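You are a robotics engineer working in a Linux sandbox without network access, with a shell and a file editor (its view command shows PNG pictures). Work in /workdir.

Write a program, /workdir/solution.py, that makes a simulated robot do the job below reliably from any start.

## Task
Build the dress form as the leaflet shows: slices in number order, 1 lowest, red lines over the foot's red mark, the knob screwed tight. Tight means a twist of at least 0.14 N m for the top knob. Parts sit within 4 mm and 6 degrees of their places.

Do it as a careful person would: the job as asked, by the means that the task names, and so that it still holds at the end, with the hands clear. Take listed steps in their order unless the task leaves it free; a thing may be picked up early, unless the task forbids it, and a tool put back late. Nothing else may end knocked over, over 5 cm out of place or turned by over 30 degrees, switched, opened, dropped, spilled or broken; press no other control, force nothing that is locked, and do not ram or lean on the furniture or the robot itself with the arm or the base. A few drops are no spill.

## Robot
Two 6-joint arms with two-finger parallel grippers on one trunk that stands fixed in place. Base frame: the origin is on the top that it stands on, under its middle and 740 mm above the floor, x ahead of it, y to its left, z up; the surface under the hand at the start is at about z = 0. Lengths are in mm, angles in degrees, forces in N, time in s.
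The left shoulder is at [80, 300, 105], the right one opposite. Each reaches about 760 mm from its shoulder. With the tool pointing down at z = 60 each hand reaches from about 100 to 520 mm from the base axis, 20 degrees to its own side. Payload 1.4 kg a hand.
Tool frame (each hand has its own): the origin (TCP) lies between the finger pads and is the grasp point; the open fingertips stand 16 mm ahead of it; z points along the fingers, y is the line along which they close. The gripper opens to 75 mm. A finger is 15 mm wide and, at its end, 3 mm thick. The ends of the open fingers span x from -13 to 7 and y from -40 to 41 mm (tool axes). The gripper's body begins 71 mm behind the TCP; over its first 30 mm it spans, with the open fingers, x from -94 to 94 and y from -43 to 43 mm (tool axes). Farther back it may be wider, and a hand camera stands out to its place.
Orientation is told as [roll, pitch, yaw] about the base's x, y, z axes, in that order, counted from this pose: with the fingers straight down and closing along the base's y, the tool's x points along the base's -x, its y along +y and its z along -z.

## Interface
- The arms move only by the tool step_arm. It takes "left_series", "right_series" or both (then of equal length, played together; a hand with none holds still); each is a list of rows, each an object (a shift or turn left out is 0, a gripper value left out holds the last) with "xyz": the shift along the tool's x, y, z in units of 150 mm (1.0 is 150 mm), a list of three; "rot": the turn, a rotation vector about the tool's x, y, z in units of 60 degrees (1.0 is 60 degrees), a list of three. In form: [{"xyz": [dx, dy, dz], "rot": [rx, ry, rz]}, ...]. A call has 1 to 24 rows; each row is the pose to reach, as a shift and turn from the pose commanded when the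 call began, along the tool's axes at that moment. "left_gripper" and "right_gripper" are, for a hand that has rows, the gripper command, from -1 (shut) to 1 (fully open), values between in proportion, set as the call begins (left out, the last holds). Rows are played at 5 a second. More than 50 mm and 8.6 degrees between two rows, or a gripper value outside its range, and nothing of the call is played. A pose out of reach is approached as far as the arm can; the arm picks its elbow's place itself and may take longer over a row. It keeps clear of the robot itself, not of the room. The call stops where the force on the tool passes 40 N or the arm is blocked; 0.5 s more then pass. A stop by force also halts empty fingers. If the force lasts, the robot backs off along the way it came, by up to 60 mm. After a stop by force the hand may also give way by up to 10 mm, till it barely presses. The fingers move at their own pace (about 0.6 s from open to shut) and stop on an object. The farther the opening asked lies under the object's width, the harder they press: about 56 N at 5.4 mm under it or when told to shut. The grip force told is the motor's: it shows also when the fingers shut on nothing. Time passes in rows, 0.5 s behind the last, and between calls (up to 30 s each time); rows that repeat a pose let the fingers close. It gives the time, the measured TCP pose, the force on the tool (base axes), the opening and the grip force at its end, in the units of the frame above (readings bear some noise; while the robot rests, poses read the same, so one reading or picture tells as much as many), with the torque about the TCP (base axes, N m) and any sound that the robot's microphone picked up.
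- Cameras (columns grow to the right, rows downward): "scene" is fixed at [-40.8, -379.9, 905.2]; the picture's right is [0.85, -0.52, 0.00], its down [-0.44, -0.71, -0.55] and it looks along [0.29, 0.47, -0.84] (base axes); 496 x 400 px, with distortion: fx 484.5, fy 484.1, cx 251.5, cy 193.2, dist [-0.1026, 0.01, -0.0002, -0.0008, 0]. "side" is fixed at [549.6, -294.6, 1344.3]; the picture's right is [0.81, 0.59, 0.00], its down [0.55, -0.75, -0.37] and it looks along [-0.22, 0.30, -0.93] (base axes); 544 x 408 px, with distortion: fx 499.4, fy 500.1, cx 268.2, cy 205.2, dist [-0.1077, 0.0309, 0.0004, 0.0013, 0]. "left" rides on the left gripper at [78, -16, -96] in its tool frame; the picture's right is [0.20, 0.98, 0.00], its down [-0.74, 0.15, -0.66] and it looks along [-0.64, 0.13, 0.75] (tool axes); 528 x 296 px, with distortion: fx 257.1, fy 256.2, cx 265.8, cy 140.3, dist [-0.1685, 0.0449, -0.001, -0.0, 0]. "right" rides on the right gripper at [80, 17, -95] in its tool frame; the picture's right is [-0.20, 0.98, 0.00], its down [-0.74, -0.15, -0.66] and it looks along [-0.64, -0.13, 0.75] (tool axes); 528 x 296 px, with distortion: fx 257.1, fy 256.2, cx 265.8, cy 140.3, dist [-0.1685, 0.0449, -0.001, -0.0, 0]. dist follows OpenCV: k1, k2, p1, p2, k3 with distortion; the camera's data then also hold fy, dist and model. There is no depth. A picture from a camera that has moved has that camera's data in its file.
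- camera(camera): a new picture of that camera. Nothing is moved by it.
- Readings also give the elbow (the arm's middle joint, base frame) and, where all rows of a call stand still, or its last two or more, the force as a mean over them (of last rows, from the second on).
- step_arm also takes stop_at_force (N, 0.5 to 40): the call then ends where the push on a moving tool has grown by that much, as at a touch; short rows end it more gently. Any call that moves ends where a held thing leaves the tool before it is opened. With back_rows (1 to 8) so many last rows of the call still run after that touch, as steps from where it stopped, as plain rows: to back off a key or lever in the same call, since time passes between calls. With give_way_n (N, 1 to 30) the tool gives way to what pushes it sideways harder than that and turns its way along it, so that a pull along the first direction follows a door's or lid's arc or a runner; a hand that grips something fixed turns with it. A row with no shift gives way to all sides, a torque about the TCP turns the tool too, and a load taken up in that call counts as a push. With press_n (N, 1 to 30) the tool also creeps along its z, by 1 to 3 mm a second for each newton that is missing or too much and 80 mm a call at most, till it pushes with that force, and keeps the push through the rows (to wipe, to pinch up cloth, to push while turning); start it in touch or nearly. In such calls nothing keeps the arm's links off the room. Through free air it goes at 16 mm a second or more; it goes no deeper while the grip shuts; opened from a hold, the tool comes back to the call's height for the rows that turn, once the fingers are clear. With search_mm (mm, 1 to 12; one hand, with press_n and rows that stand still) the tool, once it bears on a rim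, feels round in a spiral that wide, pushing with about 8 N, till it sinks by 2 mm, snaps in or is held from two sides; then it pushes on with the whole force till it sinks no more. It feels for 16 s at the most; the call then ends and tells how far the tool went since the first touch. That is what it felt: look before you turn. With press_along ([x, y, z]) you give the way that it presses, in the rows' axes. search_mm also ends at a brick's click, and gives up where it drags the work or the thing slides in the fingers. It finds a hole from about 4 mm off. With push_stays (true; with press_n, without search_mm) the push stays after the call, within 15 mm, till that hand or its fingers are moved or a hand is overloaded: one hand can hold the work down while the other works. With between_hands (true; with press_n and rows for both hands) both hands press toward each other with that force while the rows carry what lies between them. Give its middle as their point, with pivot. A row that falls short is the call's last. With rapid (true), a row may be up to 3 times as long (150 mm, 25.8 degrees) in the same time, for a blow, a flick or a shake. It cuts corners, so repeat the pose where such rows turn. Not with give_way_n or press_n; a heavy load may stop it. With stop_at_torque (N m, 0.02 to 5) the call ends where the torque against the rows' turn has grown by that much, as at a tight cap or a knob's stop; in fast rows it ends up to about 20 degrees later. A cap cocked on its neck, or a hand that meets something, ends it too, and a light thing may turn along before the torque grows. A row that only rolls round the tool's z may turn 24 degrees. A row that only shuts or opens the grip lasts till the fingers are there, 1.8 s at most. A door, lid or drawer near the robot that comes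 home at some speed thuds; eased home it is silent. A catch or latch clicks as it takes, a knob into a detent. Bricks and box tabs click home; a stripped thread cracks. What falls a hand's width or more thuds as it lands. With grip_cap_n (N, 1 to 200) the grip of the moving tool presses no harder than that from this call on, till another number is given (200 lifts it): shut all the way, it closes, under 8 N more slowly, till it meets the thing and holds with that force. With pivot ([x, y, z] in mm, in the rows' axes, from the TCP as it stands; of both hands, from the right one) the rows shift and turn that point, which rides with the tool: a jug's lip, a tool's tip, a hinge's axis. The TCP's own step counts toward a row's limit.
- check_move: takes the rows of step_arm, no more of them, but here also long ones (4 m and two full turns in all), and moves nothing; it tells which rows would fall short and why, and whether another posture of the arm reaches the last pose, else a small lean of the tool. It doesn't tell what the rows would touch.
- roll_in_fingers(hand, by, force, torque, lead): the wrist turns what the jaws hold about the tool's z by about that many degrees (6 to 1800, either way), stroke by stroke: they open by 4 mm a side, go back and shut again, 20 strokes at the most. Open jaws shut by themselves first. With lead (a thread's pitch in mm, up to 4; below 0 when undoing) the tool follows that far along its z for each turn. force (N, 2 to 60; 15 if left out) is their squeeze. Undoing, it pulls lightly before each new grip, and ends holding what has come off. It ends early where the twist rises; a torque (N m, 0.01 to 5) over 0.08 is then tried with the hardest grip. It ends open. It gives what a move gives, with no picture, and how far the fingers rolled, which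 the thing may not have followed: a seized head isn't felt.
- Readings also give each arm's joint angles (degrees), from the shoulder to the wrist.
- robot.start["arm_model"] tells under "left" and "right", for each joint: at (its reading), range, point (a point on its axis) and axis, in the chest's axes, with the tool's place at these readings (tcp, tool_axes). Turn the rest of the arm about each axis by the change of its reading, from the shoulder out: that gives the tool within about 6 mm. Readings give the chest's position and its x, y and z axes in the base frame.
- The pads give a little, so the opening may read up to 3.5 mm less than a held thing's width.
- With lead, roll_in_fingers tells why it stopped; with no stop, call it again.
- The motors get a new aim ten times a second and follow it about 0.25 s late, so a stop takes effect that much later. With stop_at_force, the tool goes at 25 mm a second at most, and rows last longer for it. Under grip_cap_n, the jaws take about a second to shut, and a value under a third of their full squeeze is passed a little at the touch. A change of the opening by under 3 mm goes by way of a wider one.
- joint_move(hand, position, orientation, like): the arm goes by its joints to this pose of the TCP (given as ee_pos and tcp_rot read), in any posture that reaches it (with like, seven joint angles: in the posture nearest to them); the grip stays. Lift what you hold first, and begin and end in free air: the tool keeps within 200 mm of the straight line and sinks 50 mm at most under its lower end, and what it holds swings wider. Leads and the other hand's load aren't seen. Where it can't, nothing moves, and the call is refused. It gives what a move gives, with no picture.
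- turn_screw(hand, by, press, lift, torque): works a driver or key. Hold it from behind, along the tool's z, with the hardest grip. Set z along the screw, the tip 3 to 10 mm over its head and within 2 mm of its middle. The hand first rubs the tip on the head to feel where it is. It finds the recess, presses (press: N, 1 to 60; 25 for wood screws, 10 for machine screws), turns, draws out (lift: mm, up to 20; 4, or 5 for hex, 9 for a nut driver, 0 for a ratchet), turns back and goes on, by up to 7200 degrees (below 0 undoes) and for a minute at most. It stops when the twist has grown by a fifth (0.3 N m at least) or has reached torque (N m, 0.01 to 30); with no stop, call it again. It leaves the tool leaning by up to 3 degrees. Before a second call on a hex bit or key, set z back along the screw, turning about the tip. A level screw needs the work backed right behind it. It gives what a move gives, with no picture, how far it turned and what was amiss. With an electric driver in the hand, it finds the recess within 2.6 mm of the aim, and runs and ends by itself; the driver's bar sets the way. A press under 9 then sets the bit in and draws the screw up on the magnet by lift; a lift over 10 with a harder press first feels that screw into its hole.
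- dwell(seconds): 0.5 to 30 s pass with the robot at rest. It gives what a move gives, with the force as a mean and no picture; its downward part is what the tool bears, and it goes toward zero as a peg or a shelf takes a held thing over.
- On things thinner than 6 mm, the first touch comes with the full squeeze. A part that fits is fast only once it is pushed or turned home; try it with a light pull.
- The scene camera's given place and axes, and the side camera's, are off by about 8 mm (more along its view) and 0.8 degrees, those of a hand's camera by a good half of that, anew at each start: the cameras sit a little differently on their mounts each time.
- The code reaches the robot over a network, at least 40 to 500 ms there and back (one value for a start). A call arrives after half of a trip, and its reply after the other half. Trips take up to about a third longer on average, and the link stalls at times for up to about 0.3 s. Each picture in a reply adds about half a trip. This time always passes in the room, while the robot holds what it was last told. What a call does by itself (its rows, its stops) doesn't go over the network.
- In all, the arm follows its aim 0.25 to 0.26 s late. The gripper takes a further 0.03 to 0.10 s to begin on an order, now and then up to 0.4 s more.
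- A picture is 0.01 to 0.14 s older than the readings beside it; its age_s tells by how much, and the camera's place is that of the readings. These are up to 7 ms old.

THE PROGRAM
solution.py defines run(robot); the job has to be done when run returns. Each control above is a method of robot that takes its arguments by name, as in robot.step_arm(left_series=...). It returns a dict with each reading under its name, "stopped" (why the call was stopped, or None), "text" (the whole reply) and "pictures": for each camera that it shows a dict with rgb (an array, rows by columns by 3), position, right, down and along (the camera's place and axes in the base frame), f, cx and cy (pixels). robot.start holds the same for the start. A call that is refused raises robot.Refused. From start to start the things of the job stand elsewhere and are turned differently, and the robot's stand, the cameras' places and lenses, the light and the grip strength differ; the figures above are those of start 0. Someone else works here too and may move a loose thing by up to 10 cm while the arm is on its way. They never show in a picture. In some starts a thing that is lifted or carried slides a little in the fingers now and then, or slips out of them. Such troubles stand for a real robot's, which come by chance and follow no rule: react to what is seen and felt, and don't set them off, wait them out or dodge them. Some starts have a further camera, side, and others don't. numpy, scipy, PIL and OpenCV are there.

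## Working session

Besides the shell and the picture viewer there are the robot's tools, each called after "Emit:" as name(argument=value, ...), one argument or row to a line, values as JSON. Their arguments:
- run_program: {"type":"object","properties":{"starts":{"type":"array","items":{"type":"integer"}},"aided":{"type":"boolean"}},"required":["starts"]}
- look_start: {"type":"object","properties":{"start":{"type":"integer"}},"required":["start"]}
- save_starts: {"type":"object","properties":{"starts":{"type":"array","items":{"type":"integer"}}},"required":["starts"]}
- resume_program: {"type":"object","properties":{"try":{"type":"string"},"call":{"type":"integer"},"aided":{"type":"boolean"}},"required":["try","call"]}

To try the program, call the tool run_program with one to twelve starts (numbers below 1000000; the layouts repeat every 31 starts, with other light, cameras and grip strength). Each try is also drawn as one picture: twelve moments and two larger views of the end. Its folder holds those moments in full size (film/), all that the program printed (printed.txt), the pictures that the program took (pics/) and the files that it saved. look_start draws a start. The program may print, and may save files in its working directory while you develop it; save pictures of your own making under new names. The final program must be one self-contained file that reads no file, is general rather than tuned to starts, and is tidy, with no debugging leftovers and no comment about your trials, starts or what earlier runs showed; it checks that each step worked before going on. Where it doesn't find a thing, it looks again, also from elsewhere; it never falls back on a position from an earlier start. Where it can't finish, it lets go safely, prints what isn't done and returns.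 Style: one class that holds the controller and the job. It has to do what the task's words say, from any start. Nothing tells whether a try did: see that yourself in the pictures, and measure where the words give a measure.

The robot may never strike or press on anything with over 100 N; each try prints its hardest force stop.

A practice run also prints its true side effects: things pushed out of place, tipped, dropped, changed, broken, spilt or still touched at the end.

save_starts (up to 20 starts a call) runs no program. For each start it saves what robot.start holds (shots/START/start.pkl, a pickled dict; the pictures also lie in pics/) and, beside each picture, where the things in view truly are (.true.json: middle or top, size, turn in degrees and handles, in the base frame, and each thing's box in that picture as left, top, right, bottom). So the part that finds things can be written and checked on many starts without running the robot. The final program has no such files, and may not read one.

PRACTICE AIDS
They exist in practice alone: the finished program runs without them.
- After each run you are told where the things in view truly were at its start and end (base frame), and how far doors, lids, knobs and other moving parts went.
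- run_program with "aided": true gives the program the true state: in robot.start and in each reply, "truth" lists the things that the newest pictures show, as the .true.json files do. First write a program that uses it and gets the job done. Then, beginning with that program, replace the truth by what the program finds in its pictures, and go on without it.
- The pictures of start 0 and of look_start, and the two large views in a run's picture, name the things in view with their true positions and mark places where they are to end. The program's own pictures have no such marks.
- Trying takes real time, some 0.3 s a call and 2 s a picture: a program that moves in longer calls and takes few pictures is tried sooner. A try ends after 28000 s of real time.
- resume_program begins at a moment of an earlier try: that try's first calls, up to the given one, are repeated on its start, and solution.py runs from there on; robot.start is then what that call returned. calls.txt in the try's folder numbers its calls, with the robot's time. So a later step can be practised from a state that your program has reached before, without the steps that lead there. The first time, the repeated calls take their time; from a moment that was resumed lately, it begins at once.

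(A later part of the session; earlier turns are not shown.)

```bash
cd /workdir; ls; wc -l src/*; ls runs
```

```text
ba.py
base.py
bexp.py
build.py
c1.py
c2.py
c3.py
c4.py
cal0.pkl
cal0.py
calx.py
cam.py
cov.py
d1.py
d2.py
d3.py
d4.py
dbg.py
dev.py
ed.py
exp.py
fal.py
fri.py
fri2.py
fri3.py
g1.py
g2.py
g3.py
g4.py
gat.py
k0.py
k1.py
k2.py
kin.py
lay.py
laydraw.py
lg.py
log.pkl
mock.py
mont.py
pics
runs
s1.py
shots
solution.py
src
start0
t1.py
t10.py
t11.py
t12.py
t13.py
t14.py
t15.py
t16.py
t17.py
t18.py
t19.py
t2.py
t20.py
t21.py
t22.py
t23.py
t24.py
t25.py
t26.py
t27.py
t28.py
t29.py
t3.py
t30.py
t4.py
t5.py
t6.py
t7.py
t8.py
t9.py
v
   115 src/a_head.py
    69 src/ab_parts.py
   128 src/b_shapes.py
   316 src/c_arm.py
   242 src/d_see.py
   349 src/e_find.py
   250 src/f_plan.py
   517 src/g_job.py
  1986 total
003_start3
004_start0
005_start0
006_start0
007_start0
008_start0
009_start0
010_start0
011_start12
011_start13
011_start23
011_start4
011_start5
011_start8
012_start1
012_start12
012_start2
012_start3
012_start43
012_start6
012_start7
013_start12
014_start12
015_start0
016_start12
016_start3
016_start8
017_start3
018_start3
019_start3
020_start1
020_start10
020_start12
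020_start24
020_start6
020_start7
021_start10
022_start10
022_start12
022_start33
022_start35
022_start36
022_start39
022_start54
022_start6
023_start39
024_start39
025_start12
025_start14
025_start19
025_start2
025_start25
025_start7
```

```bash
cd /workdir; cat src/a_head.py src/ab_parts.py src/b_shapes.py
```

```text
"""Builds the dress form: stem, hem plate, slices 1 to 9, neck and collar go on the rod, then the knob.

Lengths are in mm and angles in degrees. The arms' readings are some millimetres and degrees off, so
a Kalman filter learns each arm's errors, together with the places of the parts, from the edges that
the hand cameras see. All planning is done in that corrected frame.
"""
import contextlib
import itertools
from types import SimpleNamespace

import cv2
import numpy as np
from scipy import ndimage
from scipy.spatial import cKDTree
from scipy.spatial.transform import Rotation

SIDE = {"left": 1, "right": -1}
JOINT_LOW = np.array([-148., -88, 2, -88, 2, -118])
JOINT_HIGH = np.array([173., 118, 175, 88, 178, 118])
JOINT_LEVERS = np.array([7, 8, 6, 4, 3.5, 2.2])     # rough mm of motion a degree
MOST_ASTRAY = 56.0                                  # a tool farther than this from its command counts as blocked
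FINGERS_DOWN = np.diag([-1., 1, -1])
WRIST_TO_TCP = np.array([44, 0, 166.3])
UP = np.array([0., 0, 1])
FULL_OPEN = 75.0
GENTLE_GRIP, FULL_GRIP = 20, 200                    # caps on the grip force in N
ROOM_CORNER, ROOM_SIZE, ROOM_CELL = np.array([-96., -600, 0]), np.array([864, 1504, 400]), 8

# Joint angles that keep an arm out of the way, and those from which its camera overlooks the table.
PARKED = np.array([-60., -5, 70, 60, 90, 0])
SURVEY = np.array([
    [45, -10, 85, 76, 60, 100], [25, 5, 69, 76, 45, 95], [0, -12, 93, 76, 45, 105], [-25, 5, 73, 76, 40, 100],
    [-50, -10, 88, 76, 45, 95], [-75, 10, 68, 76, 40, 100], [-60, -5, 83, 76, 135, -105],
    [-40, 10, 65, 76, 135, -100], [-15, -10, 88, 76, 135, -100], [10, 5, 69, 76, 140, -95],
    [35, -5, 83, 76, 135, -105], [55, 10, 66, 76, 135, -100]], float)

# Spread of an arm's unknown errors, in the order of the filter's state.
ARM_ERRORS = np.concatenate([
    [0.8, 0.8, 0.8, 3.5, 3.5, 3.5],         # joint offsets
    [4.0, 4.0, 4.0, 0.5, 0.5, 0.5],         # camera mount: shift, turn
    [5.0, 5.0, 5.0, 0.7, 1.0, 0.01],        # arm base: shift, turn
    [0.01, 0.1, 0.1, 1.0, 1.0, 1.0],        # sag per N m of gravity load
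    [0.12, 0.05, 0.05, 0.05, 0.05, 0.1],    # play, to the side of the last motion
    [0.01, 0.05, 0.05, 0.15, 0.15, 0.15],   # play, to the side of the gravity load
    [0.06, 0.05, 0.05, 0.1, 0.1, 0.1],      # what is left over, which holds only near one posture
])

# The hand as balls in the tool frame: x, y, z, radius. The fingers' y counts from the pad outward.
FINGER_BALLS = np.array([[4.5, 1, 13.5, 3], [-2.5, 1, 13.5, 3], [4.5, 0.5, 5, 4], [-7, 0.5, 5, 4], [3, 0.5, -5, 6],
                         [-13, 0.5, -5, 6], [0, 1.5, -18, 9], [-19, 1.5, -18, 9], [-3, 5, -36, 13], [-25, 5, -36, 13],
                         [-5, 10, -56, 16], [-32, 10, -56, 16], [-58, 10, -64, 14]])
BODY_BALLS = np.array([[x, y, -78, 19] for x in (-7, -36, -65) for y in (-30, 0, 30)]
                      + [[-84, 0, -92, 19]] + [[-44, 0, z, 35] for z in (-110, -140, -170, -200)], float)
CAMERA_BALLS = np.array([[5, -6, -121, 11], [25, -9, -120, 11], [45, -12, -119, 11], [65, -15, -117, 11],
                         [91, -18, -110, 20]], float)

# The arms' bases with their plates, and the camera pole, as upright cylinders: x, y, radius, height.
BASE_POSTS = [(60, y + shift, radius, height) for y in (300, -300)
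              for shift, radius, height in ((0, 67, 118), (-68, 55, 48), (68, 55, 48))]
ROBOT_POSTS = BASE_POSTS + [(0, 0, 52, 50), (0, 0, 44, 68), (0, 0, 32, 125), (-3, 0, 26, 1000)]


class Trouble(Exception):
    """A step did not work."""


def rot(axis, angle):
    """Rotation matrices about x, y or z (axis 0, 1 or 2) for an array of angles."""
    angle = np.radians(angle)
    i, j = (axis + 1) % 3, (axis + 2) % 3
    matrix = np.zeros(np.shape(angle) + (3, 3))
    matrix[..., axis, axis] = 1
    matrix[..., i, i] = matrix[..., j, j] = np.cos(angle)
    matrix[..., j, i] = np.sin(angle)
    matrix[..., i, j] = -np.sin(angle)
    return matrix


def from_rotvec(vector):
    return Rotation.from_rotvec(vector, degrees=True).as_matrix()


def to_rotvec(matrix):
    return Rotation.from_matrix(matrix).as_rotvec(degrees=True)


def apply(matrix, vector):
    return (matrix @ np.asarray(vector, float)[..., None])[..., 0]


def inverse(matrix):
    return np.swapaxes(matrix, -1, -2)


def wrap(angle):
    return (angle + 180) % 360 - 180


def length(vector):
    return np.linalg.norm(vector, axis=-1)


def unit(vector):
    return vector / (length(vector)[..., None] + 1e-12)


def bearing(vector):
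    return np.degrees(np.arctan2(vector[..., 1], vector[..., 0]))


def hand_axes(heading, tilt):
    """Tool axes with a level closing line and the fingers tilted from straight down toward the heading."""
    return rot(2, heading) @ rot(1, -np.asarray(tilt)) @ FINGERS_DOWN




SLICES = [f"slice {number}" for number in range(1, 10)]
PARTS = ["stem", "hem plate"] + SLICES + ["neck", "collar", "knob"]
THINGS = ["foot"] + PARTS
TAPERED = SLICES[7:]                                # a hard grip would ride up their sides
REVERSIBLE = ["stem", "hem plate", "neck", "collar"]  # both their ends are alike

# Turned things: radius and height along the outline, from the lower rim to the top's hole or middle.
PROFILES = {
    "foot": [(52, 0), (53.3, 8), (52.7, 12.2), (19.8, 13), (17, 20), (0.1, 20)],
    "stem": [(16, 0), (16, 4), (11.7, 9.2), (13, 15.8), (11.8, 24.9), (15.6, 25.9), (16, 32), (5.8, 32)],
    "hem plate": [(26.5, 0), (26.6, 9), (5.9, 9)],
    "neck": [(12.9, 0), (13.1, 18), (5.8, 18)],
    "collar": [(14.6, 0), (14.7, 9), (6, 9)],
    "knob": [(11.5, 0), (12.7, 17.5), (11, 20.4), (3.7, 25.9), (0.1, 27)],
}
# The rod: half width and height of its square shaft and lead-in, then radius and height of its round stud.
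SHAFT = [(4, 20), (4, 234), (2.5, 240)]
STUD = [(2.5, 240.5), (2.5, 249.7)]
ROD_TOP = 250.0
FOOT_MARK = [(-9.7, -27.6, 13.3), (9.7, -27.6, 13.3), (0, -51.2, 13.3)]

# The torso at every half slice, from below: half length, depth to the red line's side, depth behind.
TORSO = np.array([
    (40.9, 25.4, 27.5), (42.5, 26.7, 28.8), (43.1, 27.1, 29.7), (42.2, 27.1, 28.6), (41.2, 26.5, 28.4),
    (38.3, 25.2, 25.5), (35.1, 24.0, 23.1), (31.7, 21.8, 20.8), (29.5, 20.8, 19.7), (30.3, 21.5, 19.7),
    (31.4, 23.0, 20.7), (33.2, 26.7, 22.0), (35.5, 30.0, 22.6), (37.1, 29.0, 23.4), (38.5, 28.0, 24.3),
    (41.5, 24.2, 23.2), (43.6, 20.3, 22.3), (38.3, 17.6, 19.6), (25.2, 15.6, 16.9)])
TORSO_ROUNDNESS = 2.4
SLICE_HEIGHT = 17.0
SLICE_HOLE = 4.3

# The pen strokes of the numbers 1 to 9, which stand on both ends of a slice's top.
NUMBERS = [
    [[(-4.7, 5.2), (-0.2, 6.8), (-0.2, -6.3)], [(-4.3, -6.3), (4.5, -6.3)]],
    [[(-4.8, 3.3), (-3.8, 5.7), (-0.4, 6.7), (2.9, 5.7), (3.8, 3), (2.6, 0.5), (-3.2, -3.7), (-4.8, -6.3),
      (4.2, -6.3)]],
    [[(-4.3, 4), (-3.2, 6.2), (-0.2, 6.8), (2.8, 6), (3.8, 3.7), (2.3, 1.2), (-1, 0.5), (2.7, -0.2), (4.2, -2.8),
      (3, -5.5), (-0.2, -6.3), (-3.3, -5.7), (-4.7, -3.3)]],
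    [[(2.2, -6.3), (2.2, 6.8), (-4.8, -3), (4.8, -3)]],
    [[(3.7, 6.7), (-3.5, 6.7), (-4, 0.5), (0, 1.7), (3.2, 0.3), (4.3, -2.5), (3, -5.5), (-0.2, -6.3), (-3.2, -5.7),
      (-4.5, -3.8)]],
    [[(0.2, 3.3), (-1.8, 4.7), (-4.1, 3.5), (-5.1, -0.2), (-4.1, -3.5), (-2, -4.5), (0, -3.5), (0.7, -1.3),
      (-0.1, 0.7), (-2, 1.3), (-4.6, -0.2)], [(4, -3.8), (4, -4.3)]],
    [[(-4.5, 6.7), (4.3, 6.7), (1, 1.2), (-1, -3.3), (-1.5, -6.3)]],
    [[(0, 0.5), (3, 1.3), (4, 3.7), (3, 6), (0, 6.7), (-3, 6), (-4, 3.7), (-3, 1.3), (3.2, -0.5), (4.3, -3.2),
      (3.2, -5.8), (0, -6.5), (-3.2, -5.8), (-4.3, -3.2), (-3.2, -0.5), (0, 0.5)]],
    [[(0.3, 0.3), (-2.5, -1.3), (-4.7, -0.5), (-5.3, 1.7), (-4.5, 3.8), (-2.5, 4.7), (-0.3, 3.7), (0.5, 0.3),
      (-0.3, -3.2), (-2.5, -4.3), (-4.8, -3.2)], [(3.7, -3.5), (3.7, -4)]],
]

# A finger's sections along the tool's z: z, x of the near and the far side, inner and outer y of the near side.
FINGER = np.array([(-60, 8.5, -52, 1.4, 24), (-55.1, 8.6, -45.5, 2, 24), (-13.7, 8.7, -25.8, 0.2, 6.7),
                   (14.1, 7.6, -5.3, -0.1, 2.3)])

# Grips: how far over a part's base the fingertips end, the way in, and the tilts from straight down to try.
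TIP_HEIGHTS = {"stem": 8.0, "hem plate": 1.0, "collar": 1.0}
FOOT_GRIP_HEIGHT = 215.0
FOOT_LIFT = 45.0
ROD_OPENING = 48.0
ROD_APPROACH = 32.0
APPROACH = 60.0
ROD_TILTS = np.array([32., 35, 38, 41, 44])
ROD_TRIES = [(0, 0, 0), (0, 0, 0), (-2, 0, 0), (2, 0, 0), (0, 2, 0), (0, -2, 0), (-4, 0, 0), (4, 0, 0)]
KNOB_STARTED = 8.5   # gap to the collar under which the stud is in the knob's hole
KNOB_STEP = 7.0
KNOB_TWIST = 0.2     # N m beyond the idle reading, well over the 0.14 that count as tight
TABLE_TILTS = np.array([-28., -18, -9, 0, 10, 20, 28, 35, 42])


class DressFormBuilder:
    """Finds the parts, plans the arms' moves and builds the dress form."""

    def __init__(self, robot):
        self.robot = robot
        self.reading = dict(robot.start)
        self.random = np.random.default_rng(0)
        self.way = {hand: np.zeros(6) for hand in SIDE}
        self.aim = {hand: self.joints(hand) for hand in SIDE}
        self.aim_lost = set()
        self.snags = {hand: [] for hand in SIDE}
        self.shapes = self.make_shapes()
        self.patterns = self.make_patterns()
        self.held = {hand: None for hand in SIDE}
        self.stacked = []
        self.known = set()
        self.first_scores = {}
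        self.builder = self.table = self.room = self.first_places = None
        self.start_filter()

    # ---------------------------------------------------------------- shapes

    @staticmethod
    def mesh(rings, marks=()):
        """Faces and edges of a body given by counter-clockwise rings from below, and the edges of its marks.

        An edge has two ends, two normals, and a kind: smooth (0), sharp (1) or dark on its left (2).
        The spans tell where the pads meet the body, for every 5 degrees of the hand's heading.
        """
        steps = np.ceil(length(np.diff(rings, axis=0)).max(1) / 4).astype(int)
        rings = np.concatenate([rings[:1] * [0, 0, 1]] + [np.linspace(low, high, count, endpoint=False)
                                                          for low, high, count in zip(rings, rings[1:], steps)]
                               + [rings[-1:], rings[-1:] * 0 + rings[-1].mean(0) - 0.01 * UP])
        ahead = np.roll(rings, -1, 1)
        faces = np.stack([rings[:-1], ahead[:-1], ahead[1:], rings[1:]], 2)
        normals = unit(np.cross(faces[:, :, 2] - faces[:, :, 0], faces[:, :, 3] - faces[:, :, 1]))
        edges = np.concatenate([np.stack([rings[1:-1], ahead[1:-1], normals[:-1], normals[1:]], 2),
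                                np.stack([rings[1:-2], rings[2:-1], np.roll(normals, 1, 1)[1:-1], normals[1:-1]], 2)])
        kinds = ((edges[:, :, 2] * edges[:, :, 3]).sum(-1) < 0.7).astype(int)
        kinds[len(rings) - 3] = 1
        drawn = [np.stack([mark, np.roll(mark, -1, 0), 0 * mark + UP, 0 * mark + UP], 1) for mark in marks]
        turned = rings.reshape(-1, 3) @ rot(2, np.arange(0, 360, 5))
        across = turned[..., 1] * (np.abs(turned[..., 0]) < 8)
        return SimpleNamespace(faces=faces.reshape(-1, 4, 3), normals=normals.reshape(-1, 3),
                               spans=np.c_[across.min(1), across.max(1)],
                               edges=np.concatenate([edges.reshape(-1, 4, 3)] + drawn),
                               kinds=np.concatenate([kinds.ravel(), np.full(sum(map(len, marks)), 2)]),
                               height=rings[..., 2].max(), radius=length(rings[..., :2]).max())

    @staticmethod
    def torso_ring(size):
        angle = np.radians(np.arange(0, 360, 6))
        circle = np.stack([np.cos(angle), np.sin(angle)], -1)
        oval = circle / ((np.abs(circle) ** TORSO_ROUNDNESS).sum(-1, keepdims=True)) ** (1 / TORSO_ROUNDNESS)
        return oval * np.where(oval < 0, size[:2], size[::2])

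    @staticmethod
    def ink(number):
        """The marks on a slice's top at 10 pixels a mm, y growing with the row: 1 black, 2 red."""
        half_length, front, _ = TORSO[2 * number]
        image = np.zeros((1001, 1001), np.uint8)
        for end, stroke in itertools.product((-1, 1), NUMBERS[number - 1]):
            line = 500 + 10 * (np.array(stroke) + [end * (half_length + SLICE_HOLE) / 2, 0])
            cv2.polylines(image, [np.round(line).astype(np.int32)], False, 1, 15 if number in (6, 9) else 20)
        hole = round(10 * SLICE_HOLE)
        image[500 - hole:501 + hole, 500 - hole:501 + hole] = 1
        image[500 - round(10 * front):410, 487:514] = 2
        return image

    def make_shapes(self):
        def level(ring, height):
            return np.c_[ring, np.full(len(ring), height)]

        shapes = {}
        for name, profile in PROFILES.items():
            circle = rot(2, np.arange(0, 360, 5 if name == "foot" else 10))[:, :2, 0]
            corners = np.array(FOOT_MARK, float)
            marks = [np.linspace(corners, np.roll(corners, -1, 0), 17)[1:-1].swapaxes(0, 1).reshape(-1, 3)]
            shapes[name] = self.mesh(np.array([level(radius * circle, z) for radius, z in profile]),
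                                     marks if name == "foot" else ())
        for number, name in enumerate(SLICES, 1):
            sizes = np.vander(np.linspace(0, 2, 5), 3) @ np.polyfit(range(3), TORSO[2 * number - 2:2 * number + 1], 2)
            rings = [level(self.torso_ring(size), z) for size, z in zip(sizes, np.linspace(0, SLICE_HEIGHT, 5))]
            outlines = cv2.findContours(self.ink(number), cv2.RETR_LIST, cv2.CHAIN_APPROX_NONE)[0]
            marks = [level(outline[::-14, 0] / 10 - 50, SLICE_HEIGHT) for outline in outlines]
            shapes[name] = self.mesh(np.array(rings + [rings[-1] * [0.05, 0.05, 1]]), marks)
            shapes[name].kinds[length(shapes[name].edges[:, 0, :2]) < 3] = 0
        circle = rot(2, np.arange(15, 360, 30))[:, :2, 0]
        square = circle / np.abs(circle).max(1, keepdims=True)
        shapes["rod"] = self.mesh(np.array([level(half * square, z - ROD_TOP) for half, z in SHAFT]
                                           + [level(radius * circle, z - ROD_TOP) for radius, z in STUD]))
        heights = shapes["rod"].edges[:, :2, 2] + ROD_TOP
        shapes["rod"].kinds[heights.max(1) > SHAFT[1][1]] = 0
        shapes["rod"].kinds[np.isclose(heights, SHAFT[1][1]).all(1)] = 1
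        for side in (1, -1):
            shapes["finger", side] = self.mesh(np.array([
                level(np.array([(near, inner), (near, outer), (far, outer), (far, 0)])[::side] * [1, side], z)
                for z, near, far, inner, outer in FINGER]))
            shapes["finger", side].kinds[:] = 0
        return shapes

    @staticmethod
    def markings(colour):
        """Fine detail in brightness and in redness, from a view from above at 1.5 mm a pixel."""
        tone = np.log(colour + 0.08)
        tone = np.dstack([tone[..., 1], 1.5 * (tone[..., 0] - tone[..., 1])])
        return np.tanh(8 * (cv2.GaussianBlur(tone, (0, 0), 0.5) - cv2.GaussianBlur(tone, (0, 0), 2)))

    def make_patterns(self):
        """Each slice's markings at every 5 degrees of yaw, and the weight of each pixel."""
        patterns, weights = [], []
        for number in range(1, 10):
            top, counted = (cv2.fillPoly(np.zeros((1001, 1001), np.uint8),
                                         [np.int32(500.5 + 10 * self.torso_ring(size))], 1)
                            for size in (TORSO[2 * number], np.maximum(TORSO[2 * number], [34, 19, 19]) - 2))
            colours = np.float32([(0.72, 0.62, 0.48), (0.9, 0.8, 0.62), (0.25, 0.22, 0.18), (0.8, 0.2, 0.15)])
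            image = cv2.GaussianBlur(np.dstack([colours[top + self.ink(number)], counted]), (0, 0), 11)
            for yaw in range(0, 360, 5):
                turn = 15 * rot(2, -yaw)[:2, :2]
                small = cv2.warpAffine(image, np.c_[turn, 500 - turn @ [32, 32]], (65, 65),
                                       flags=cv2.WARP_INVERSE_MAP, borderMode=cv2.BORDER_REPLICATE)
                weights.append(np.repeat(small[..., 3].ravel(), 2))
                pattern = self.markings(small[..., :3]).ravel()
                patterns.append(pattern * weights[-1] / np.sqrt(pattern ** 2 @ weights[-1]))
        return np.array(patterns), np.array(weights)
```

```bash
cd /workdir; cat src/c_arm.py src/d_see.py
```

```text
    # ---------------------------------------------------------------- kinematics

    @staticmethod
    def chain(hand, q):
        """Nominal TCP, tool axes, joint centres (shoulder to wrist) and wrist link axes at joint angles q."""
        side = SIDE[hand]
        plane = rot(2, -side * q[..., 0])
        shoulder = np.array([60, 300 * side, 105]) + apply(plane, [20, 0, 0])
        elbow = shoulder + apply(plane @ rot(1, q[..., 1]), [0, 0, 264])
        fourth = elbow + apply(plane @ rot(1, q[..., 1] + q[..., 2] - 90), [245, 0, 60])
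        link = plane @ rot(1, q[..., 1] + q[..., 2] + q[..., 3] - 180)
        wrist = fourth + apply(link, [0, 0, -74])
        axes = link @ rot(0, side * (q[..., 4] - 90)) @ rot(2, side * q[..., 5]) @ FINGERS_DOWN
        return wrist + apply(axes, WRIST_TO_TCP), axes, (shoulder, elbow, fourth, wrist), link

    @staticmethod
    def nominal_joints(hand, point, axes):
        """Joint angles of the nominal arm for a pose; a pose too far away gets an elbow beyond its range."""
        side = SIDE[hand]
        wrist = point - apply(axes, WRIST_TO_TCP) - [60, 300 * side, 105]
        plane = bearing(wrist)
        turn = rot(2, -plane) @ axes @ FINGERS_DOWN
        pitch = np.arctan2(turn[..., 0, 2], turn[..., 2, 2])
        out = length(wrist[..., :2]) - 20 + 74 * np.sin(pitch)
        up = wrist[..., 2] + 74 * np.cos(pitch)
        span = np.hypot(out, up)
        upper = np.arctan2(out, up) - np.arccos(np.clip((span ** 2 + 6071) / (528 * span), -1, 1))
        fore = np.degrees(np.arctan2(60, 245) - np.arctan2(up - 264 * np.cos(upper), out - 264 * np.sin(upper)))
        upper = np.degrees(upper)
        return np.stack([-side * plane, upper, wrap(fore - upper) + 90 - 90 * (span > 513),
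                         wrap(np.degrees(pitch) - fore + 90),
                         90 + side * np.degrees(np.arcsin(np.clip(-turn[..., 1, 2], -1, 1))),
                         side * np.degrees(np.arctan2(turn[..., 1, 0], turn[..., 1, 1]))], -1)

    def gravity_load(self, hand, q):
        """Rough torque of the arm's own weight about each joint, in N m."""
        side = SIDE[hand]
        point, axes, (shoulder, elbow, fourth, wrist), link = self.chain(hand, q)
        masses = [(1.4, (shoulder + elbow) / 2), (1.0, (elbow + fourth) / 2), (0.45, fourth), (0.4, wrist),
                  (0.9, point + apply(axes, [-35, 0, -90]))]
        joints = [(shoulder, link[..., 1], 0), (elbow, link[..., 1], 1), (fourth, link[..., 1], 3),
                  (wrist, side * link[..., 0], 4), (wrist, -side * axes[..., 2], 4)]
        loads = [np.zeros(q.shape[:-1])]
        for centre, axis, first in joints:
            lever = sum(mass * (place - centre) for mass, place in masses[first:])
            loads.append(9.81e-3 * (lever[..., 0] * axis[..., 1] - lever[..., 1] * axis[..., 0]))
        return np.stack(loads, -1)

    def joint_errors(self, hand, q, errors, way=0):
        load = self.gravity_load(hand, q)
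        return (errors[..., :6] + errors[..., 18:24] * load + errors[..., 24:30] * way
                + errors[..., 30:36] * np.tanh(load / 0.1) + errors[..., 36:42])

    def true_chain(self, hand, q, errors=None, way=0):
        """Like chain, but where the arm truly is when its joints read q."""
        errors = self.errors(hand) if errors is None else errors
        point, axes, centres, link = self.chain(hand, q + self.joint_errors(hand, q, errors, way))
        base, lean = np.array([60, 300 * SIDE[hand], 0]), from_rotvec(errors[..., 15:18])
        point, *centres = [base + errors[..., 12:15] + apply(lean, p - base) for p in (point, *centres)]
        return point, lean @ axes, centres, lean @ link

    def joints_for(self, hand, point, axes):
        """The joint readings at which the tool truly has this pose."""
        errors = self.errors(hand)
        base, lean = np.array([60, 300 * SIDE[hand], 0]), from_rotvec(errors[15:18])
        q = self.nominal_joints(hand, base + apply(lean.T, point - base - errors[12:15]), lean.T @ axes)
        return q - self.joint_errors(hand, q - errors[:6], errors)

    def joint_room(self, hand, q):
        """Degrees left to the nearest limit, of the readings or of the true angles."""
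        true = q + self.joint_errors(hand, q, self.errors(hand))
        return np.minimum(np.minimum(q, true) - JOINT_LOW, JOINT_HIGH - np.maximum(q, true)).min(-1)

    def read_pose(self, hand):
        turn = Rotation.from_euler("xyz", self.reading[hand + "_tcp_rot"], degrees=True).as_matrix()
        return np.array(self.reading[hand + "_ee_pos"], float), turn @ FINGERS_DOWN

    def joints(self, hand):
        """The joint readings, worked out from the finer pose reading unless the arm is in another posture."""
        told = np.delete(self.reading[hand + "_joint angles"], 2)
        q = self.nominal_joints(hand, *self.read_pose(hand))
        return q if np.abs(q - told).max() < 2 else told

    def pose(self, hand):
        return self.true_chain(hand, self.joints(hand), way=self.way[hand])[:2]

    def opening(self, hand):
        return self.reading[hand + "_grip_width"]

    # ---------------------------------------------------------------- clearance and routes

    def balls(self, hand, q, opening, load=None):
        """Centres and radii of balls round the arm: fingers and load first, then hand, wrist and links."""
        point, axes, (shoulder, elbow, fourth, wrist), link = self.true_chain(hand, q)
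        finger = FINGER_BALLS + [0, opening / 2, 0, 0]
        local = [finger, finger * [1, -1, 1, 1], CAMERA_BALLS * [1, SIDE[hand], 1, 1], BODY_BALLS]
        local = np.vstack(local if load is None else [load] + local)
        links = [(wrist + apply(link, [55, 0, 0]), 40), (fourth + apply(link, [55, 0, -30]), 38), (fourth, 48)]
        links += [(elbow + (fourth - elbow) * part, 42) for part in (0.8, 0.6, 0.4, 0.2)]
        links += [(shoulder + (elbow - shoulder) * part, 60 if part == 1 else 42) for part in (1, 0.8, 0.6, 0.4, 0.2)]
        centres = np.concatenate([point[..., None, :] + local[:, :3] @ inverse(axes),
                                  np.stack([centre for centre, _ in links], -2)], -2)
        return centres, np.concatenate([local[:, 3], [radius for _, radius in links]])

    def clearance(self, hand, q, opening, load=None, skip=(), low=False, other_at=None):
        """Least gap between the arm and all else. With low, fingertips and load may come down to the table."""
        centres, radii = self.balls(hand, q, opening, load)
        tips = np.arange(len(radii)) < 2 * len(FINGER_BALLS) + (0 if load is None else len(load))
        gap = centres[..., 2] - radii + 100 * (low & tips)
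        posts = self.posts(skip)
        across = np.maximum(length(centres[..., None, :2] - posts[:, :2]) - posts[:, 2], 0)
        above = np.maximum(centres[..., None, 2] - posts[:, 3], 0)
        to_posts = np.hypot(across, above) - radii[:, None]
        to_posts[..., -9:, :len(BASE_POSTS)] = np.inf
        gap = np.minimum(gap, to_posts.min(-1))
        cells = np.moveaxis((centres - ROOM_CORNER) / ROOM_CELL, -1, 0)
        gap = np.minimum(gap, ndimage.map_coordinates(self.room, cells, order=1, mode="nearest") - radii)
        other = self.other(hand)
        far, far_radii = self.balls(other, self.joints(other) if other_at is None else other_at, FULL_OPEN)
        big = far_radii > 18
        to_other = (length(centres[..., None, :] - far[big]) - far_radii[big]).min(-1) - radii - 25
        to_self = (length(centres[..., :-9, None, :] - centres[..., None, -5:, :]) - radii[-5:]).min(-1) - radii[:-9]
        # The wrist has to stay out in front of the base's axis, where the posture is unique.
        wrist = self.chain(hand, q)[2][3] - [60, 300 * SIDE[hand], 0]
        out = apply(rot(2, SIDE[hand] * q[..., 0]), wrist)[..., 0]
        return np.min([gap.min(-1), to_other.min(-1), to_self.min(-1) - 5, out - 40, 8 * self.slack(hand, q)], 0)

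    def slack(self, hand, q, sag=0):
        """How much farther the tool, sagging so far, may be from its command before the arm counts as blocked."""
        return MOST_ASTRAY - length(self.true_chain(hand, q)[0] - np.multiply.outer(sag, UP) - self.chain(hand, q)[0])

    def margin(self, hand, points, axes, opening, skip=()):
        """The least room, in mm or half degrees, along paths of poses (the last axis), the other arm parked."""
        q = self.joints_for(hand, points, axes)
        margin = np.array(2 * self.joint_room(hand, q).min(-1) - 2)
        within = margin > -2
        reached = q[within]
        gaps = [self.clearance(hand, reached[first:first + 200], opening, None, skip, True, PARKED).min(-1)
                for first in range(0, len(reached), 200)]
        margin[within] = np.minimum(margin[within], np.concatenate(gaps + [[]]))
        for snag in self.snags[hand]:
            margin = np.minimum(margin, length((q - snag) * JOINT_LEVERS).min(-1) / 5 - 5)
        return margin - 100 * ~within

    def route(self, hand, goal, opening, load=None):
        """Joint-space corners of a free way to the goal, found by two random trees; None if there is none."""
        start = self.joints(hand)
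        gaps = self.clearance(hand, np.array([start, goal]), opening, load)

        def apart(a, b):
            return length((b - a) * JOINT_LEVERS)

        def free(a, b, ample=22):
            path = np.linspace(a, b, int(apart(a, b) / 12) + 2)
            wanted = np.minimum(gaps[0] + 0.15 * apart(path, start), gaps[1] + 0.15 * apart(path, goal)) - 2
            return bool((self.clearance(hand, path, opening, load) > np.minimum(wanted, ample)).all())

        def taut(corners):
            for _ in range(60):
                k = self.random.integers(len(corners) - 2) + 1
                before, corner, after = corners[k - 1:k + 2]
                if free(before, after) and len(corners) > 3:
                    del corners[k]
                    continue
                nearer = corner + self.random.random() * ((before + after) / 2 - corner) * self.random.integers(2, size=6)
                if free(before, nearer, 30) and free(nearer, after, 30):
                    corners[k] = nearer
            return corners[1:]

        if free(start, goal):
            return [goal]
        trees = [[[start]], [[goal]]]
        for attempt in range(1500):
            grown, met = trees[attempt % 2], trees[1 - attempt % 2]
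            aim = start + (goal - start) * self.random.random() + self.random.normal(0, [20, 25, 25, 30, 25, 30])
            aim = np.clip(aim, JOINT_LOW + 12, JOINT_HIGH - 12)
            branch = min(grown, key=lambda way: apart(way[-1], aim))
            aim = branch[-1] + (aim - branch[-1]) * min(1, 250 / apart(branch[-1], aim))
            if not free(branch[-1], aim):
                continue
            grown.append(branch + [aim])
            partner = min(met, key=lambda way: apart(way[-1], aim))
            if free(aim, partner[-1]):
                return taut((grown[-1] + partner[::-1])[::1 - 2 * (attempt % 2)])
        return None

    # ---------------------------------------------------------------- moving

    def note(self, reply):
        """Takes in a reply's readings and keeps track of the way that each joint last turned."""
        before = {hand: self.joints(hand) for hand in SIDE}
        self.reading.update(reply)
        for hand in SIDE:
            self.way[hand] = np.clip(self.way[hand] + (self.joints(hand) - before[hand]) / 0.12, -1, 1)
        return reply

    def play(self, hand, path, opening=None, **options):
        """Commands joint readings, one a row. Tells whether the arm got to the end without a stop."""
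        path = np.atleast_2d(path)
        for first in range(0, len(path), 24):
            part = path[first:first + 24]
            here, here_axes = self.chain(hand, self.aim[hand])[:2]
            points, axes = self.chain(hand, part)[:2]
            rows = [{"xyz": (shift / 150).tolist(), "rot": (turn / 60).tolist()}
                    for shift, turn in zip((points - here) @ here_axes, to_rotvec(here_axes.T @ axes))]
            grip = {} if opening is None else {hand + "_gripper": float(np.clip(opening / 37.5 - 1, -1, 1))}
            reply = self.note(self.robot.step_arm(**{hand + "_series": rows}, **grip, **options))
            if reply["stopped"] or any("out of reach" in key for key in reply):
                self.aim[hand] = self.joints(hand)
                self.aim_lost.add(hand)
                self.snags[hand].append(self.aim[hand])
                return False
            self.aim[hand] = part[-1]
            if len(part) > 1:
                last_step = part[-1] - part[-2]
                self.way[hand] = np.where(np.abs(last_step) > 0.3, np.sign(last_step), self.way[hand])
        return True

    def rows_between(self, hand, start, goal, stride):
        """Joint readings from start to goal, the tool moving by at most stride and 7 degrees a row."""
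        fine = np.linspace(start, goal, 30)
        points, axes = self.chain(hand, fine)[:2]
        turns = length(to_rotvec(inverse(axes[:-1]) @ axes[1:]))
        count = 29 * max(length(np.diff(points, axis=0)).max() / stride, turns.max() / 7, np.abs(goal - start).max() / 290)
        return np.linspace(start, goal, int(count) + 2)[1:]

    def travel(self, hand, goal, opening=None):
        """Goes to joint readings through free air."""
        for _ in range(3):
            load = self.load_balls(hand)
            corners = self.route(hand, goal, max(self.opening(hand), opening or 0), load)
            if corners and self.follow(hand, corners, 42 if load is None else 30, opening):
                if hand in self.aim_lost:
                    self.renew_aim(hand)
                return
            if self.pose(hand)[0][2] < 300:
                self.rise(hand, self.pose(hand)[0][2] + 30)
        raise Trouble(f"the {hand} arm found no free way")

    def follow(self, hand, corners, stride, opening=None):
        """Commands straight lines between joint readings, however far the arm trails. Tells whether it got through."""
        corners = [self.aim[hand], *corners]
        arrived = self.play(hand, np.vstack([self.rows_between(hand, a, b, stride)
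                                             for a, b in zip(corners, corners[1:])]), opening)
        self.feel_load(hand)
        return arrived

    def trace(self, hand, points, axes, stride):
        """Commands the same motion as that through these poses, from where the tool was last sent."""
        path = self.joints_for(hand, points, axes)
        if not self.follow(hand, path[1:] + self.aim[hand] - path[0], stride):
            raise Trouble(f"the {hand} arm was stopped")

    def renew_aim(self, hand):
        """After a stop the commanded pose is known only roughly; a joint move sets it outright."""
        point, axes = self.chain(hand, self.aim[hand])[:2]
        angles = Rotation.from_matrix(axes @ FINGERS_DOWN).as_euler("xyz", degrees=True)
< truncated lines 258-292 >
...(self, hand, height):
        """Lifts the tool straight up, tilting it outward no more than the arm needs."""
        here, axes = self.pose(hand)
        radial = rot(2, self.radial(hand, here))
        leans = radial @ rot(1, -np.arange(70.0)) @ radial.T @ axes
        path = [self.aim[hand]]
        for z in np.linspace(here[2], height, int((height - here[2]) / 12) + 2)[1:]:
            q = self.joints_for(hand, np.r_[here[:2], z], leans)
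            goal = q[np.argmax(np.minimum(self.joint_room(hand, q), np.clip((z - here[2] - 30) / 10, 0.5, 10)))]
            path.extend(self.rows_between(hand, path[-1], goal, 30))
        self.play(hand, path[1:])
        self.feel_load(hand)

    def use(self, hand):
        """Gets the other arm out of this one's way."""
        if length(self.aim[self.other(hand)] - PARKED) > 3:
            self.travel(self.other(hand), PARKED)

    @staticmethod
    def radial(hand, point):
        return bearing(point[..., :2] - [60, 300 * SIDE[hand]])

    @staticmethod
    def other(hand):
        return "left" if hand == "right" else "right"

    # ---------------------------------------------------------------- the filter

    def start_filter(self):
        """The state holds both arms' errors, then x, y and yaw of each thing."""
        count = len(ARM_ERRORS)
        self.slots = {hand: np.arange(count) + count * k for k, hand in enumerate(SIDE)}
        self.slots.update({name: np.arange(3) + 2 * count + 3 * k for k, name in enumerate(THINGS)})
        self.state = np.zeros(2 * count + 3 * len(THINGS))
        self.spread = np.eye(len(self.state))
        self.mount, self.posture = {}, {}
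        for hand in SIDE:
            point, axes = self.read_pose(hand)
            place, turn = self.given_pose(self.reading["pictures"][hand])
            self.mount[hand] = (place - point) @ axes, axes.T @ turn
            self.posture[hand] = self.joints(hand)
            # The readings are about right near the rest pose, so the base's shift offsets the joints' there.
            q = self.nominal_joints(hand, np.array([400, 300 * SIDE[hand], 120]), FINGERS_DOWN)
            mix = np.diag(ARM_ERRORS)
            mix[12:15, :6] = (self.chain(hand, q)[0] - self.chain(hand, q + np.diag(ARM_ERRORS[:6]))[0]).T
            self.spread[np.ix_(self.slots[hand], self.slots[hand])] = mix @ mix.T

    def errors(self, hand):
        return self.state[self.slots[hand]]

    def place(self, name):
        """Where a thing's base is, and its axes."""
        x, y, yaw = self.state[self.slots[name]]
        return np.array([x, y, 0]), rot(2, yaw)

    def put(self, name, place, doubt):
        """Gives a thing a new x, y and yaw, good to so many mm and degrees."""
        slots = self.slots[name]
        self.state[slots] = place
        self.spread[slots] = self.spread[:, slots] = 0
        self.spread[slots, slots] = np.square(doubt)
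        self.known.add(name)

    def lose(self, name, near):
        """Notes that a thing has to be looked for, first round this point."""
        self.state[self.slots[name][:2]] = near[:2]
        self.known.discard(name)

    def unsettle(self, name, doubt):
        """Allows for a thing having shifted and turned by about so many mm and degrees."""
        self.spread[self.slots[name], self.slots[name]] += np.square(doubt)

    def fade(self, hand, q):
        """Forgets the errors that held only near the arm's last posture."""
        slots = self.slots[hand][-6:]
        kept = np.exp(-length(q - self.posture[hand]) / 40)
        self.posture[hand] = q
        self.state[slots] *= kept
        self.spread[slots] *= kept
        self.spread[:, slots] *= kept
        self.spread[slots, slots] += (1 - kept ** 2) * ARM_ERRORS[-6:] ** 2

    def camera_mount(self, hand, errors=None):
        errors = self.errors(hand) if errors is None else errors
        place, turn = self.mount[hand]
        return place + errors[..., 6:9], from_rotvec(errors[..., 9:12]) @ turn

    def camera_pose(self, view, errors=None):
        point, axes = self.true_chain(view.hand, view.q, errors, view.way)[:2]
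        place, turn = self.camera_mount(view.hand, errors)
        return point + apply(axes, place), axes @ turn

    def relative(self, view, name):
        """Pose of a thing or of the tool in the camera's frame, and how it changes with the state."""
        on_foot = name in ["tool", "rod"] + self.stacked
        slots = np.r_[self.slots[view.hand], self.slots["foot" if on_foot else name]]
        states = self.state[slots] + 1e-3 * np.eye(len(slots) + 1, len(slots), -1)
        if name == "tool":
            camera, turn = self.camera_mount(view.hand, states[:, :-3])
            points, axes = apply(inverse(turn), -camera), inverse(turn)
        else:
            height = ROD_TOP if name == "rod" else self.seat(name) if on_foot else 0
            camera, turn = self.camera_pose(view, states[:, :-3])
            points = apply(inverse(turn), states[:, -3:] * [1, 1, 0] + height * UP - camera)
            axes = inverse(turn) @ rot(2, states[:, -1])
        jacobian = np.zeros((6, len(self.state)))
        jacobian[:, slots] = 1e3 * np.c_[points[1:] - points[0], to_rotvec(axes[1:] @ axes[0].T)].T
        return points[0], axes[0], jacobian

    def learn(self, jacobian, found, floor):
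        """Kalman update with a fit's information; floor is the spread that no count of edges can beat."""
        shared = self.spread @ jacobian.T
        gain = shared @ np.linalg.inv(np.eye(6) + found.information @ (jacobian @ shared + floor))
        self.state += gain @ found.pull
        self.spread -= gain @ found.information @ shared.T
        self.spread = (self.spread + self.spread.T) / 2

    # ---------------------------------------------------------------- pictures

    @staticmethod
    def given_pose(picture):
        turn = Rotation.from_matrix(np.array([picture["right"], picture["down"], picture["along"]]).T)
        return np.array(picture["position"], float), turn.as_matrix()

    @staticmethod
    def project(view, points):
        """Pixels of points in the camera's frame; those far out of sight land far outside the picture."""
        lens = view.picture
        k1, k2, p1, p2, k3 = lens["dist"]
        x, y = np.moveaxis(np.clip(points[..., :2] / np.maximum(points[..., 2:], 1), -2, 2), -1, 0)
        r = x * x + y * y
        bend = 1 + np.minimum(r, 2.2) * (k1 + np.minimum(r, 2.2) * (k2 + r * k3))
        return np.stack([lens["f"] * (x * bend + 2 * p1 * x * y + p2 * (r + 2 * x * x)) + lens["cx"],
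                         lens["fy"] * (y * bend + p1 * (r + 2 * y * y) + 2 * p2 * x * y) + lens["cy"]], -1)

    @staticmethod
    def sample(image, pixels, outside=0):
        grid = pixels.reshape(-1, pixels.shape[-2], 2).astype(np.float32)
        values = cv2.remap(image, grid, None, cv2.INTER_LINEAR, borderValue=(outside,) * 4)
        return values.reshape(pixels.shape[:-1] + image.shape[2:])

    def look(self, hand):
        """A new picture of a hand's camera, with its edge directions and the depth of the hand in it."""
        picture = self.robot.camera(camera=hand)["pictures"][hand]
        place, turn = self.given_pose(picture)
        axes = turn @ self.mount[hand][1].T
        view = SimpleNamespace(hand=hand, picture=picture, way=self.way[hand].copy(), opening=self.opening(hand),
                               q=self.nominal_joints(hand, place - axes @ self.mount[hand][0], axes),
                               light=picture["rgb"].astype(np.float32) / 255)
        tone = cv2.GaussianBlur(np.log(view.light + 0.08), (0, 0), 0.7)
        dy, dx = np.gradient(tone, axis=(0, 1))
        power = (dx * dx + dy * dy).mean(-1) + 0.018 ** 2
        view.directions = np.dstack([(dx * dx - dy * dy).mean(-1) / power, 2 * (dx * dy).mean(-1) / power,
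                                     dx.mean(-1) / np.sqrt(power), dy.mean(-1) / np.sqrt(power)])
        view.hand_depth = np.full(power.shape, 1e4, np.float32)
        view.hand_depth[-62:, 85:450] = 1
        point, axes, _ = self.relative(view, "tool")
        self.draw(view, view.hand_depth, self.fingers(view.opening), point, axes)
        view.finger_depth, held = view.hand_depth.copy(), self.held[hand]
        if held:
            self.draw(view, view.hand_depth, self.shapes[held.name], held.point, held.axes)
        return view

    def fingers(self, opening):
        return self.joined([(self.shapes["finger", side], [0, side * opening / 2, 0]) for side in (1, -1)])

    @staticmethod
    def joined(pieces):
        """One shape out of shapes and their shifts."""
        ends = np.array([1, 1, 0, 0])[:, None]
        return SimpleNamespace(faces=np.concatenate([shape.faces + shift for shape, shift in pieces]),
                               normals=np.concatenate([shape.normals for shape, _ in pieces]),
                               edges=np.concatenate([shape.edges + ends * shift for shape, shift in pieces]),
                               kinds=np.concatenate([shape.kinds for shape, _ in pieces]))

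    def draw(self, view, depth, shape, point, axes):
        """Enters a shape, posed in the camera's frame, in a depth map."""
        faces = point + shape.faces @ axes.T
        faces = faces[((shape.normals @ axes.T * faces[:, 0]).sum(-1) < 0) & (faces[..., 2].min(1) > 15)]
        far = faces[..., 2].max(1)
        corners = np.round(8 * self.project(view, faces)).astype(np.int32)
        layer = np.full_like(depth, 1e4)
        for face in np.argsort(-far):
            cv2.fillConvexPoly(layer, corners[face], float(far[face]), cv2.LINE_8, 3)
        return np.minimum(depth, layer, out=depth)

    def visible_edges(self, view, shape, point, axes, cover):
        """The edges in sight: pixel, direction across, weight, whether dark on that side, motion with the pose."""
        edges = shape.edges @ axes.T
        facing = (edges[:, 2:] * (point + edges[:, :1])).sum(-1) < 0
        shown = (facing[:, 0] != facing[:, 1]) | (facing[:, 0] & (shape.kinds > 0))
        ends, marked = point + edges[shown, :2], shape.kinds[shown] == 2
        middle = ends.mean(1)
        pixels = self.project(view, middle)
        run = np.diff(self.project(view, ends), axis=1)[:, 0]
        own = cv2.dilate(self.draw(view, np.full_like(cover, 1e4), shape, point, axes), np.ones((3, 3)))
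        depth = np.minimum(own, cv2.erode(cover, np.ones((5, 5)), borderValue=0))
        column, row = np.clip(np.round(pixels), 0, np.array(depth.shape[::-1]) - 1).astype(int).T
        seen = (depth[row, column] > middle[:, 2] - 1) & (middle[:, 2] > 30)
        steps = np.concatenate([np.broadcast_to(np.eye(3), (len(middle), 3, 3)),
                                np.radians(np.cross(np.eye(3), (middle - point)[:, None]))], 1)
        motion = (self.project(view, middle[:, None] + 0.01 * steps) - pixels[:, None]) / 0.01
        weight = np.minimum(length(run) / 3, 1.5)
        return SimpleNamespace(pixels=pixels[seen], across=unit(run[seen, ::-1] * [1, -1]), weight=weight[seen],
                               marked=marked[seen], motion=motion[seen], share=weight[seen].sum() / (weight.sum() + 1))

    def agreement(self, view, edges, changes):
        """How well the picture's edges follow these after each change of pose, from about 0 to 1."""
        x, y = edges.across.T
        wanted = np.where(edges.marked, [0 * x, 0 * x, -x, -y], [x * x - y * y, 2 * x * y, 0 * x, 0 * x]) * edges.weight
        found = self.sample(view.directions, edges.pixels + np.tensordot(changes, edges.motion, (1, 1)))
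        return found.reshape(len(changes), -1) @ wanted.T.ravel().astype(np.float32) / edges.weight.sum()

    def edge_offsets(self, view, edges, change, reach):
        """For each edge, how far across it the picture has one, and how clear that is."""
        steps = np.arange(-8, 8.1, 0.5)
        expected = (change @ edges.motion)
        lines = (edges.pixels + expected)[:, None] + steps[:, None] * edges.across[:, None]
        along = (edges.across[:, ::-1] * [1, -1])[:, None]
        light = sum(self.sample(view.light, lines + k * along) for k in (-1, 0, 1)) / 3
        slope = ndimage.gaussian_filter1d(light, 1.2, axis=1, order=1) * 2
        size = length(slope)
        contrast = size / (length(light) + 0.15)
        peak = (size >= np.roll(size, 1, 1)) & (size > np.roll(size, -1, 1)) & (np.abs(steps) < 7)
        peak &= ~edges.marked[:, None] | (slope.sum(-1) < 0)
        clear = peak * contrast ** 2 / (contrast ** 2 + 0.025 ** 2)
        best = np.clip(np.argmax(clear * np.exp(-(steps / reach) ** 2 / 2), 1), 1, len(steps) - 2)
        rows = np.arange(len(best))
        before, top, after = (size[rows, best + k] for k in (-1, 0, 1))
        fine = np.clip((after - before) / (2 * (2 * top - before - after) + 1e-9), -0.5, 0.5)
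        return steps[best] + fine / 2 + (expected * edges.across).sum(-1), clear[rows, best]

    def fit(self, view, shape, point, axes, spread, cover):
        """Moves a shape onto the picture's edges, from a pose with this spread. None if too little is in sight.

        The result has the pose, a score, and the picture's information and pull on a change of the given pose.
        """
        def edges_at(change):
            return self.visible_edges(view, shape, point + change[:3], from_rotvec(change[3:]) @ axes, cover)

        edges = edges_at(np.zeros(6))
        if edges.weight.sum() < 8:
            return None
        spread = spread + 1e-4 * np.eye(6)
        root, stiffness = np.linalg.cholesky(spread), np.linalg.inv(spread)
        tries = np.zeros((1, 6))
        for scale in (1.3, 0.4, 0.15):
            tries = np.vstack([tries, (tries[:, None] + scale * self.random.normal(size=(1, 500 // len(tries), 6)))
                              .reshape(-1, 6)])
            tries = tries[np.argsort(0.004 * (tries ** 2).sum(-1) - self.agreement(view, edges, tries @ root.T))[:8]]
        change = root @ tries[0]
        for reach in (2.0, 1.3, 1.0):
            edges = edges_at(change)
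            if edges.weight.sum() < 8:
                return None
            lever = apply(edges.motion, edges.across)
            offsets, clear = self.edge_offsets(view, edges, np.zeros(6), reach)
            offsets += lever @ change
            for _ in range(4):
                match = clear / (1 + ((offsets - lever @ change) / (0.6 * reach)) ** 2)
                weight = edges.weight * match / 0.6 ** 2
                information, pull = lever.T * weight @ lever, lever.T @ (weight * offsets)
                change = np.linalg.solve(information + stiffness, pull)
        return SimpleNamespace(point=point + change[:3], axes=from_rotvec(change[3:]) @ axes, change=change,
                               information=information, pull=pull, share=edges.share, edges=edges,
                               score=np.average(match, weights=edges.weight),
                               agreement=self.agreement(view, edges, np.zeros((1, 6)))[0])
```

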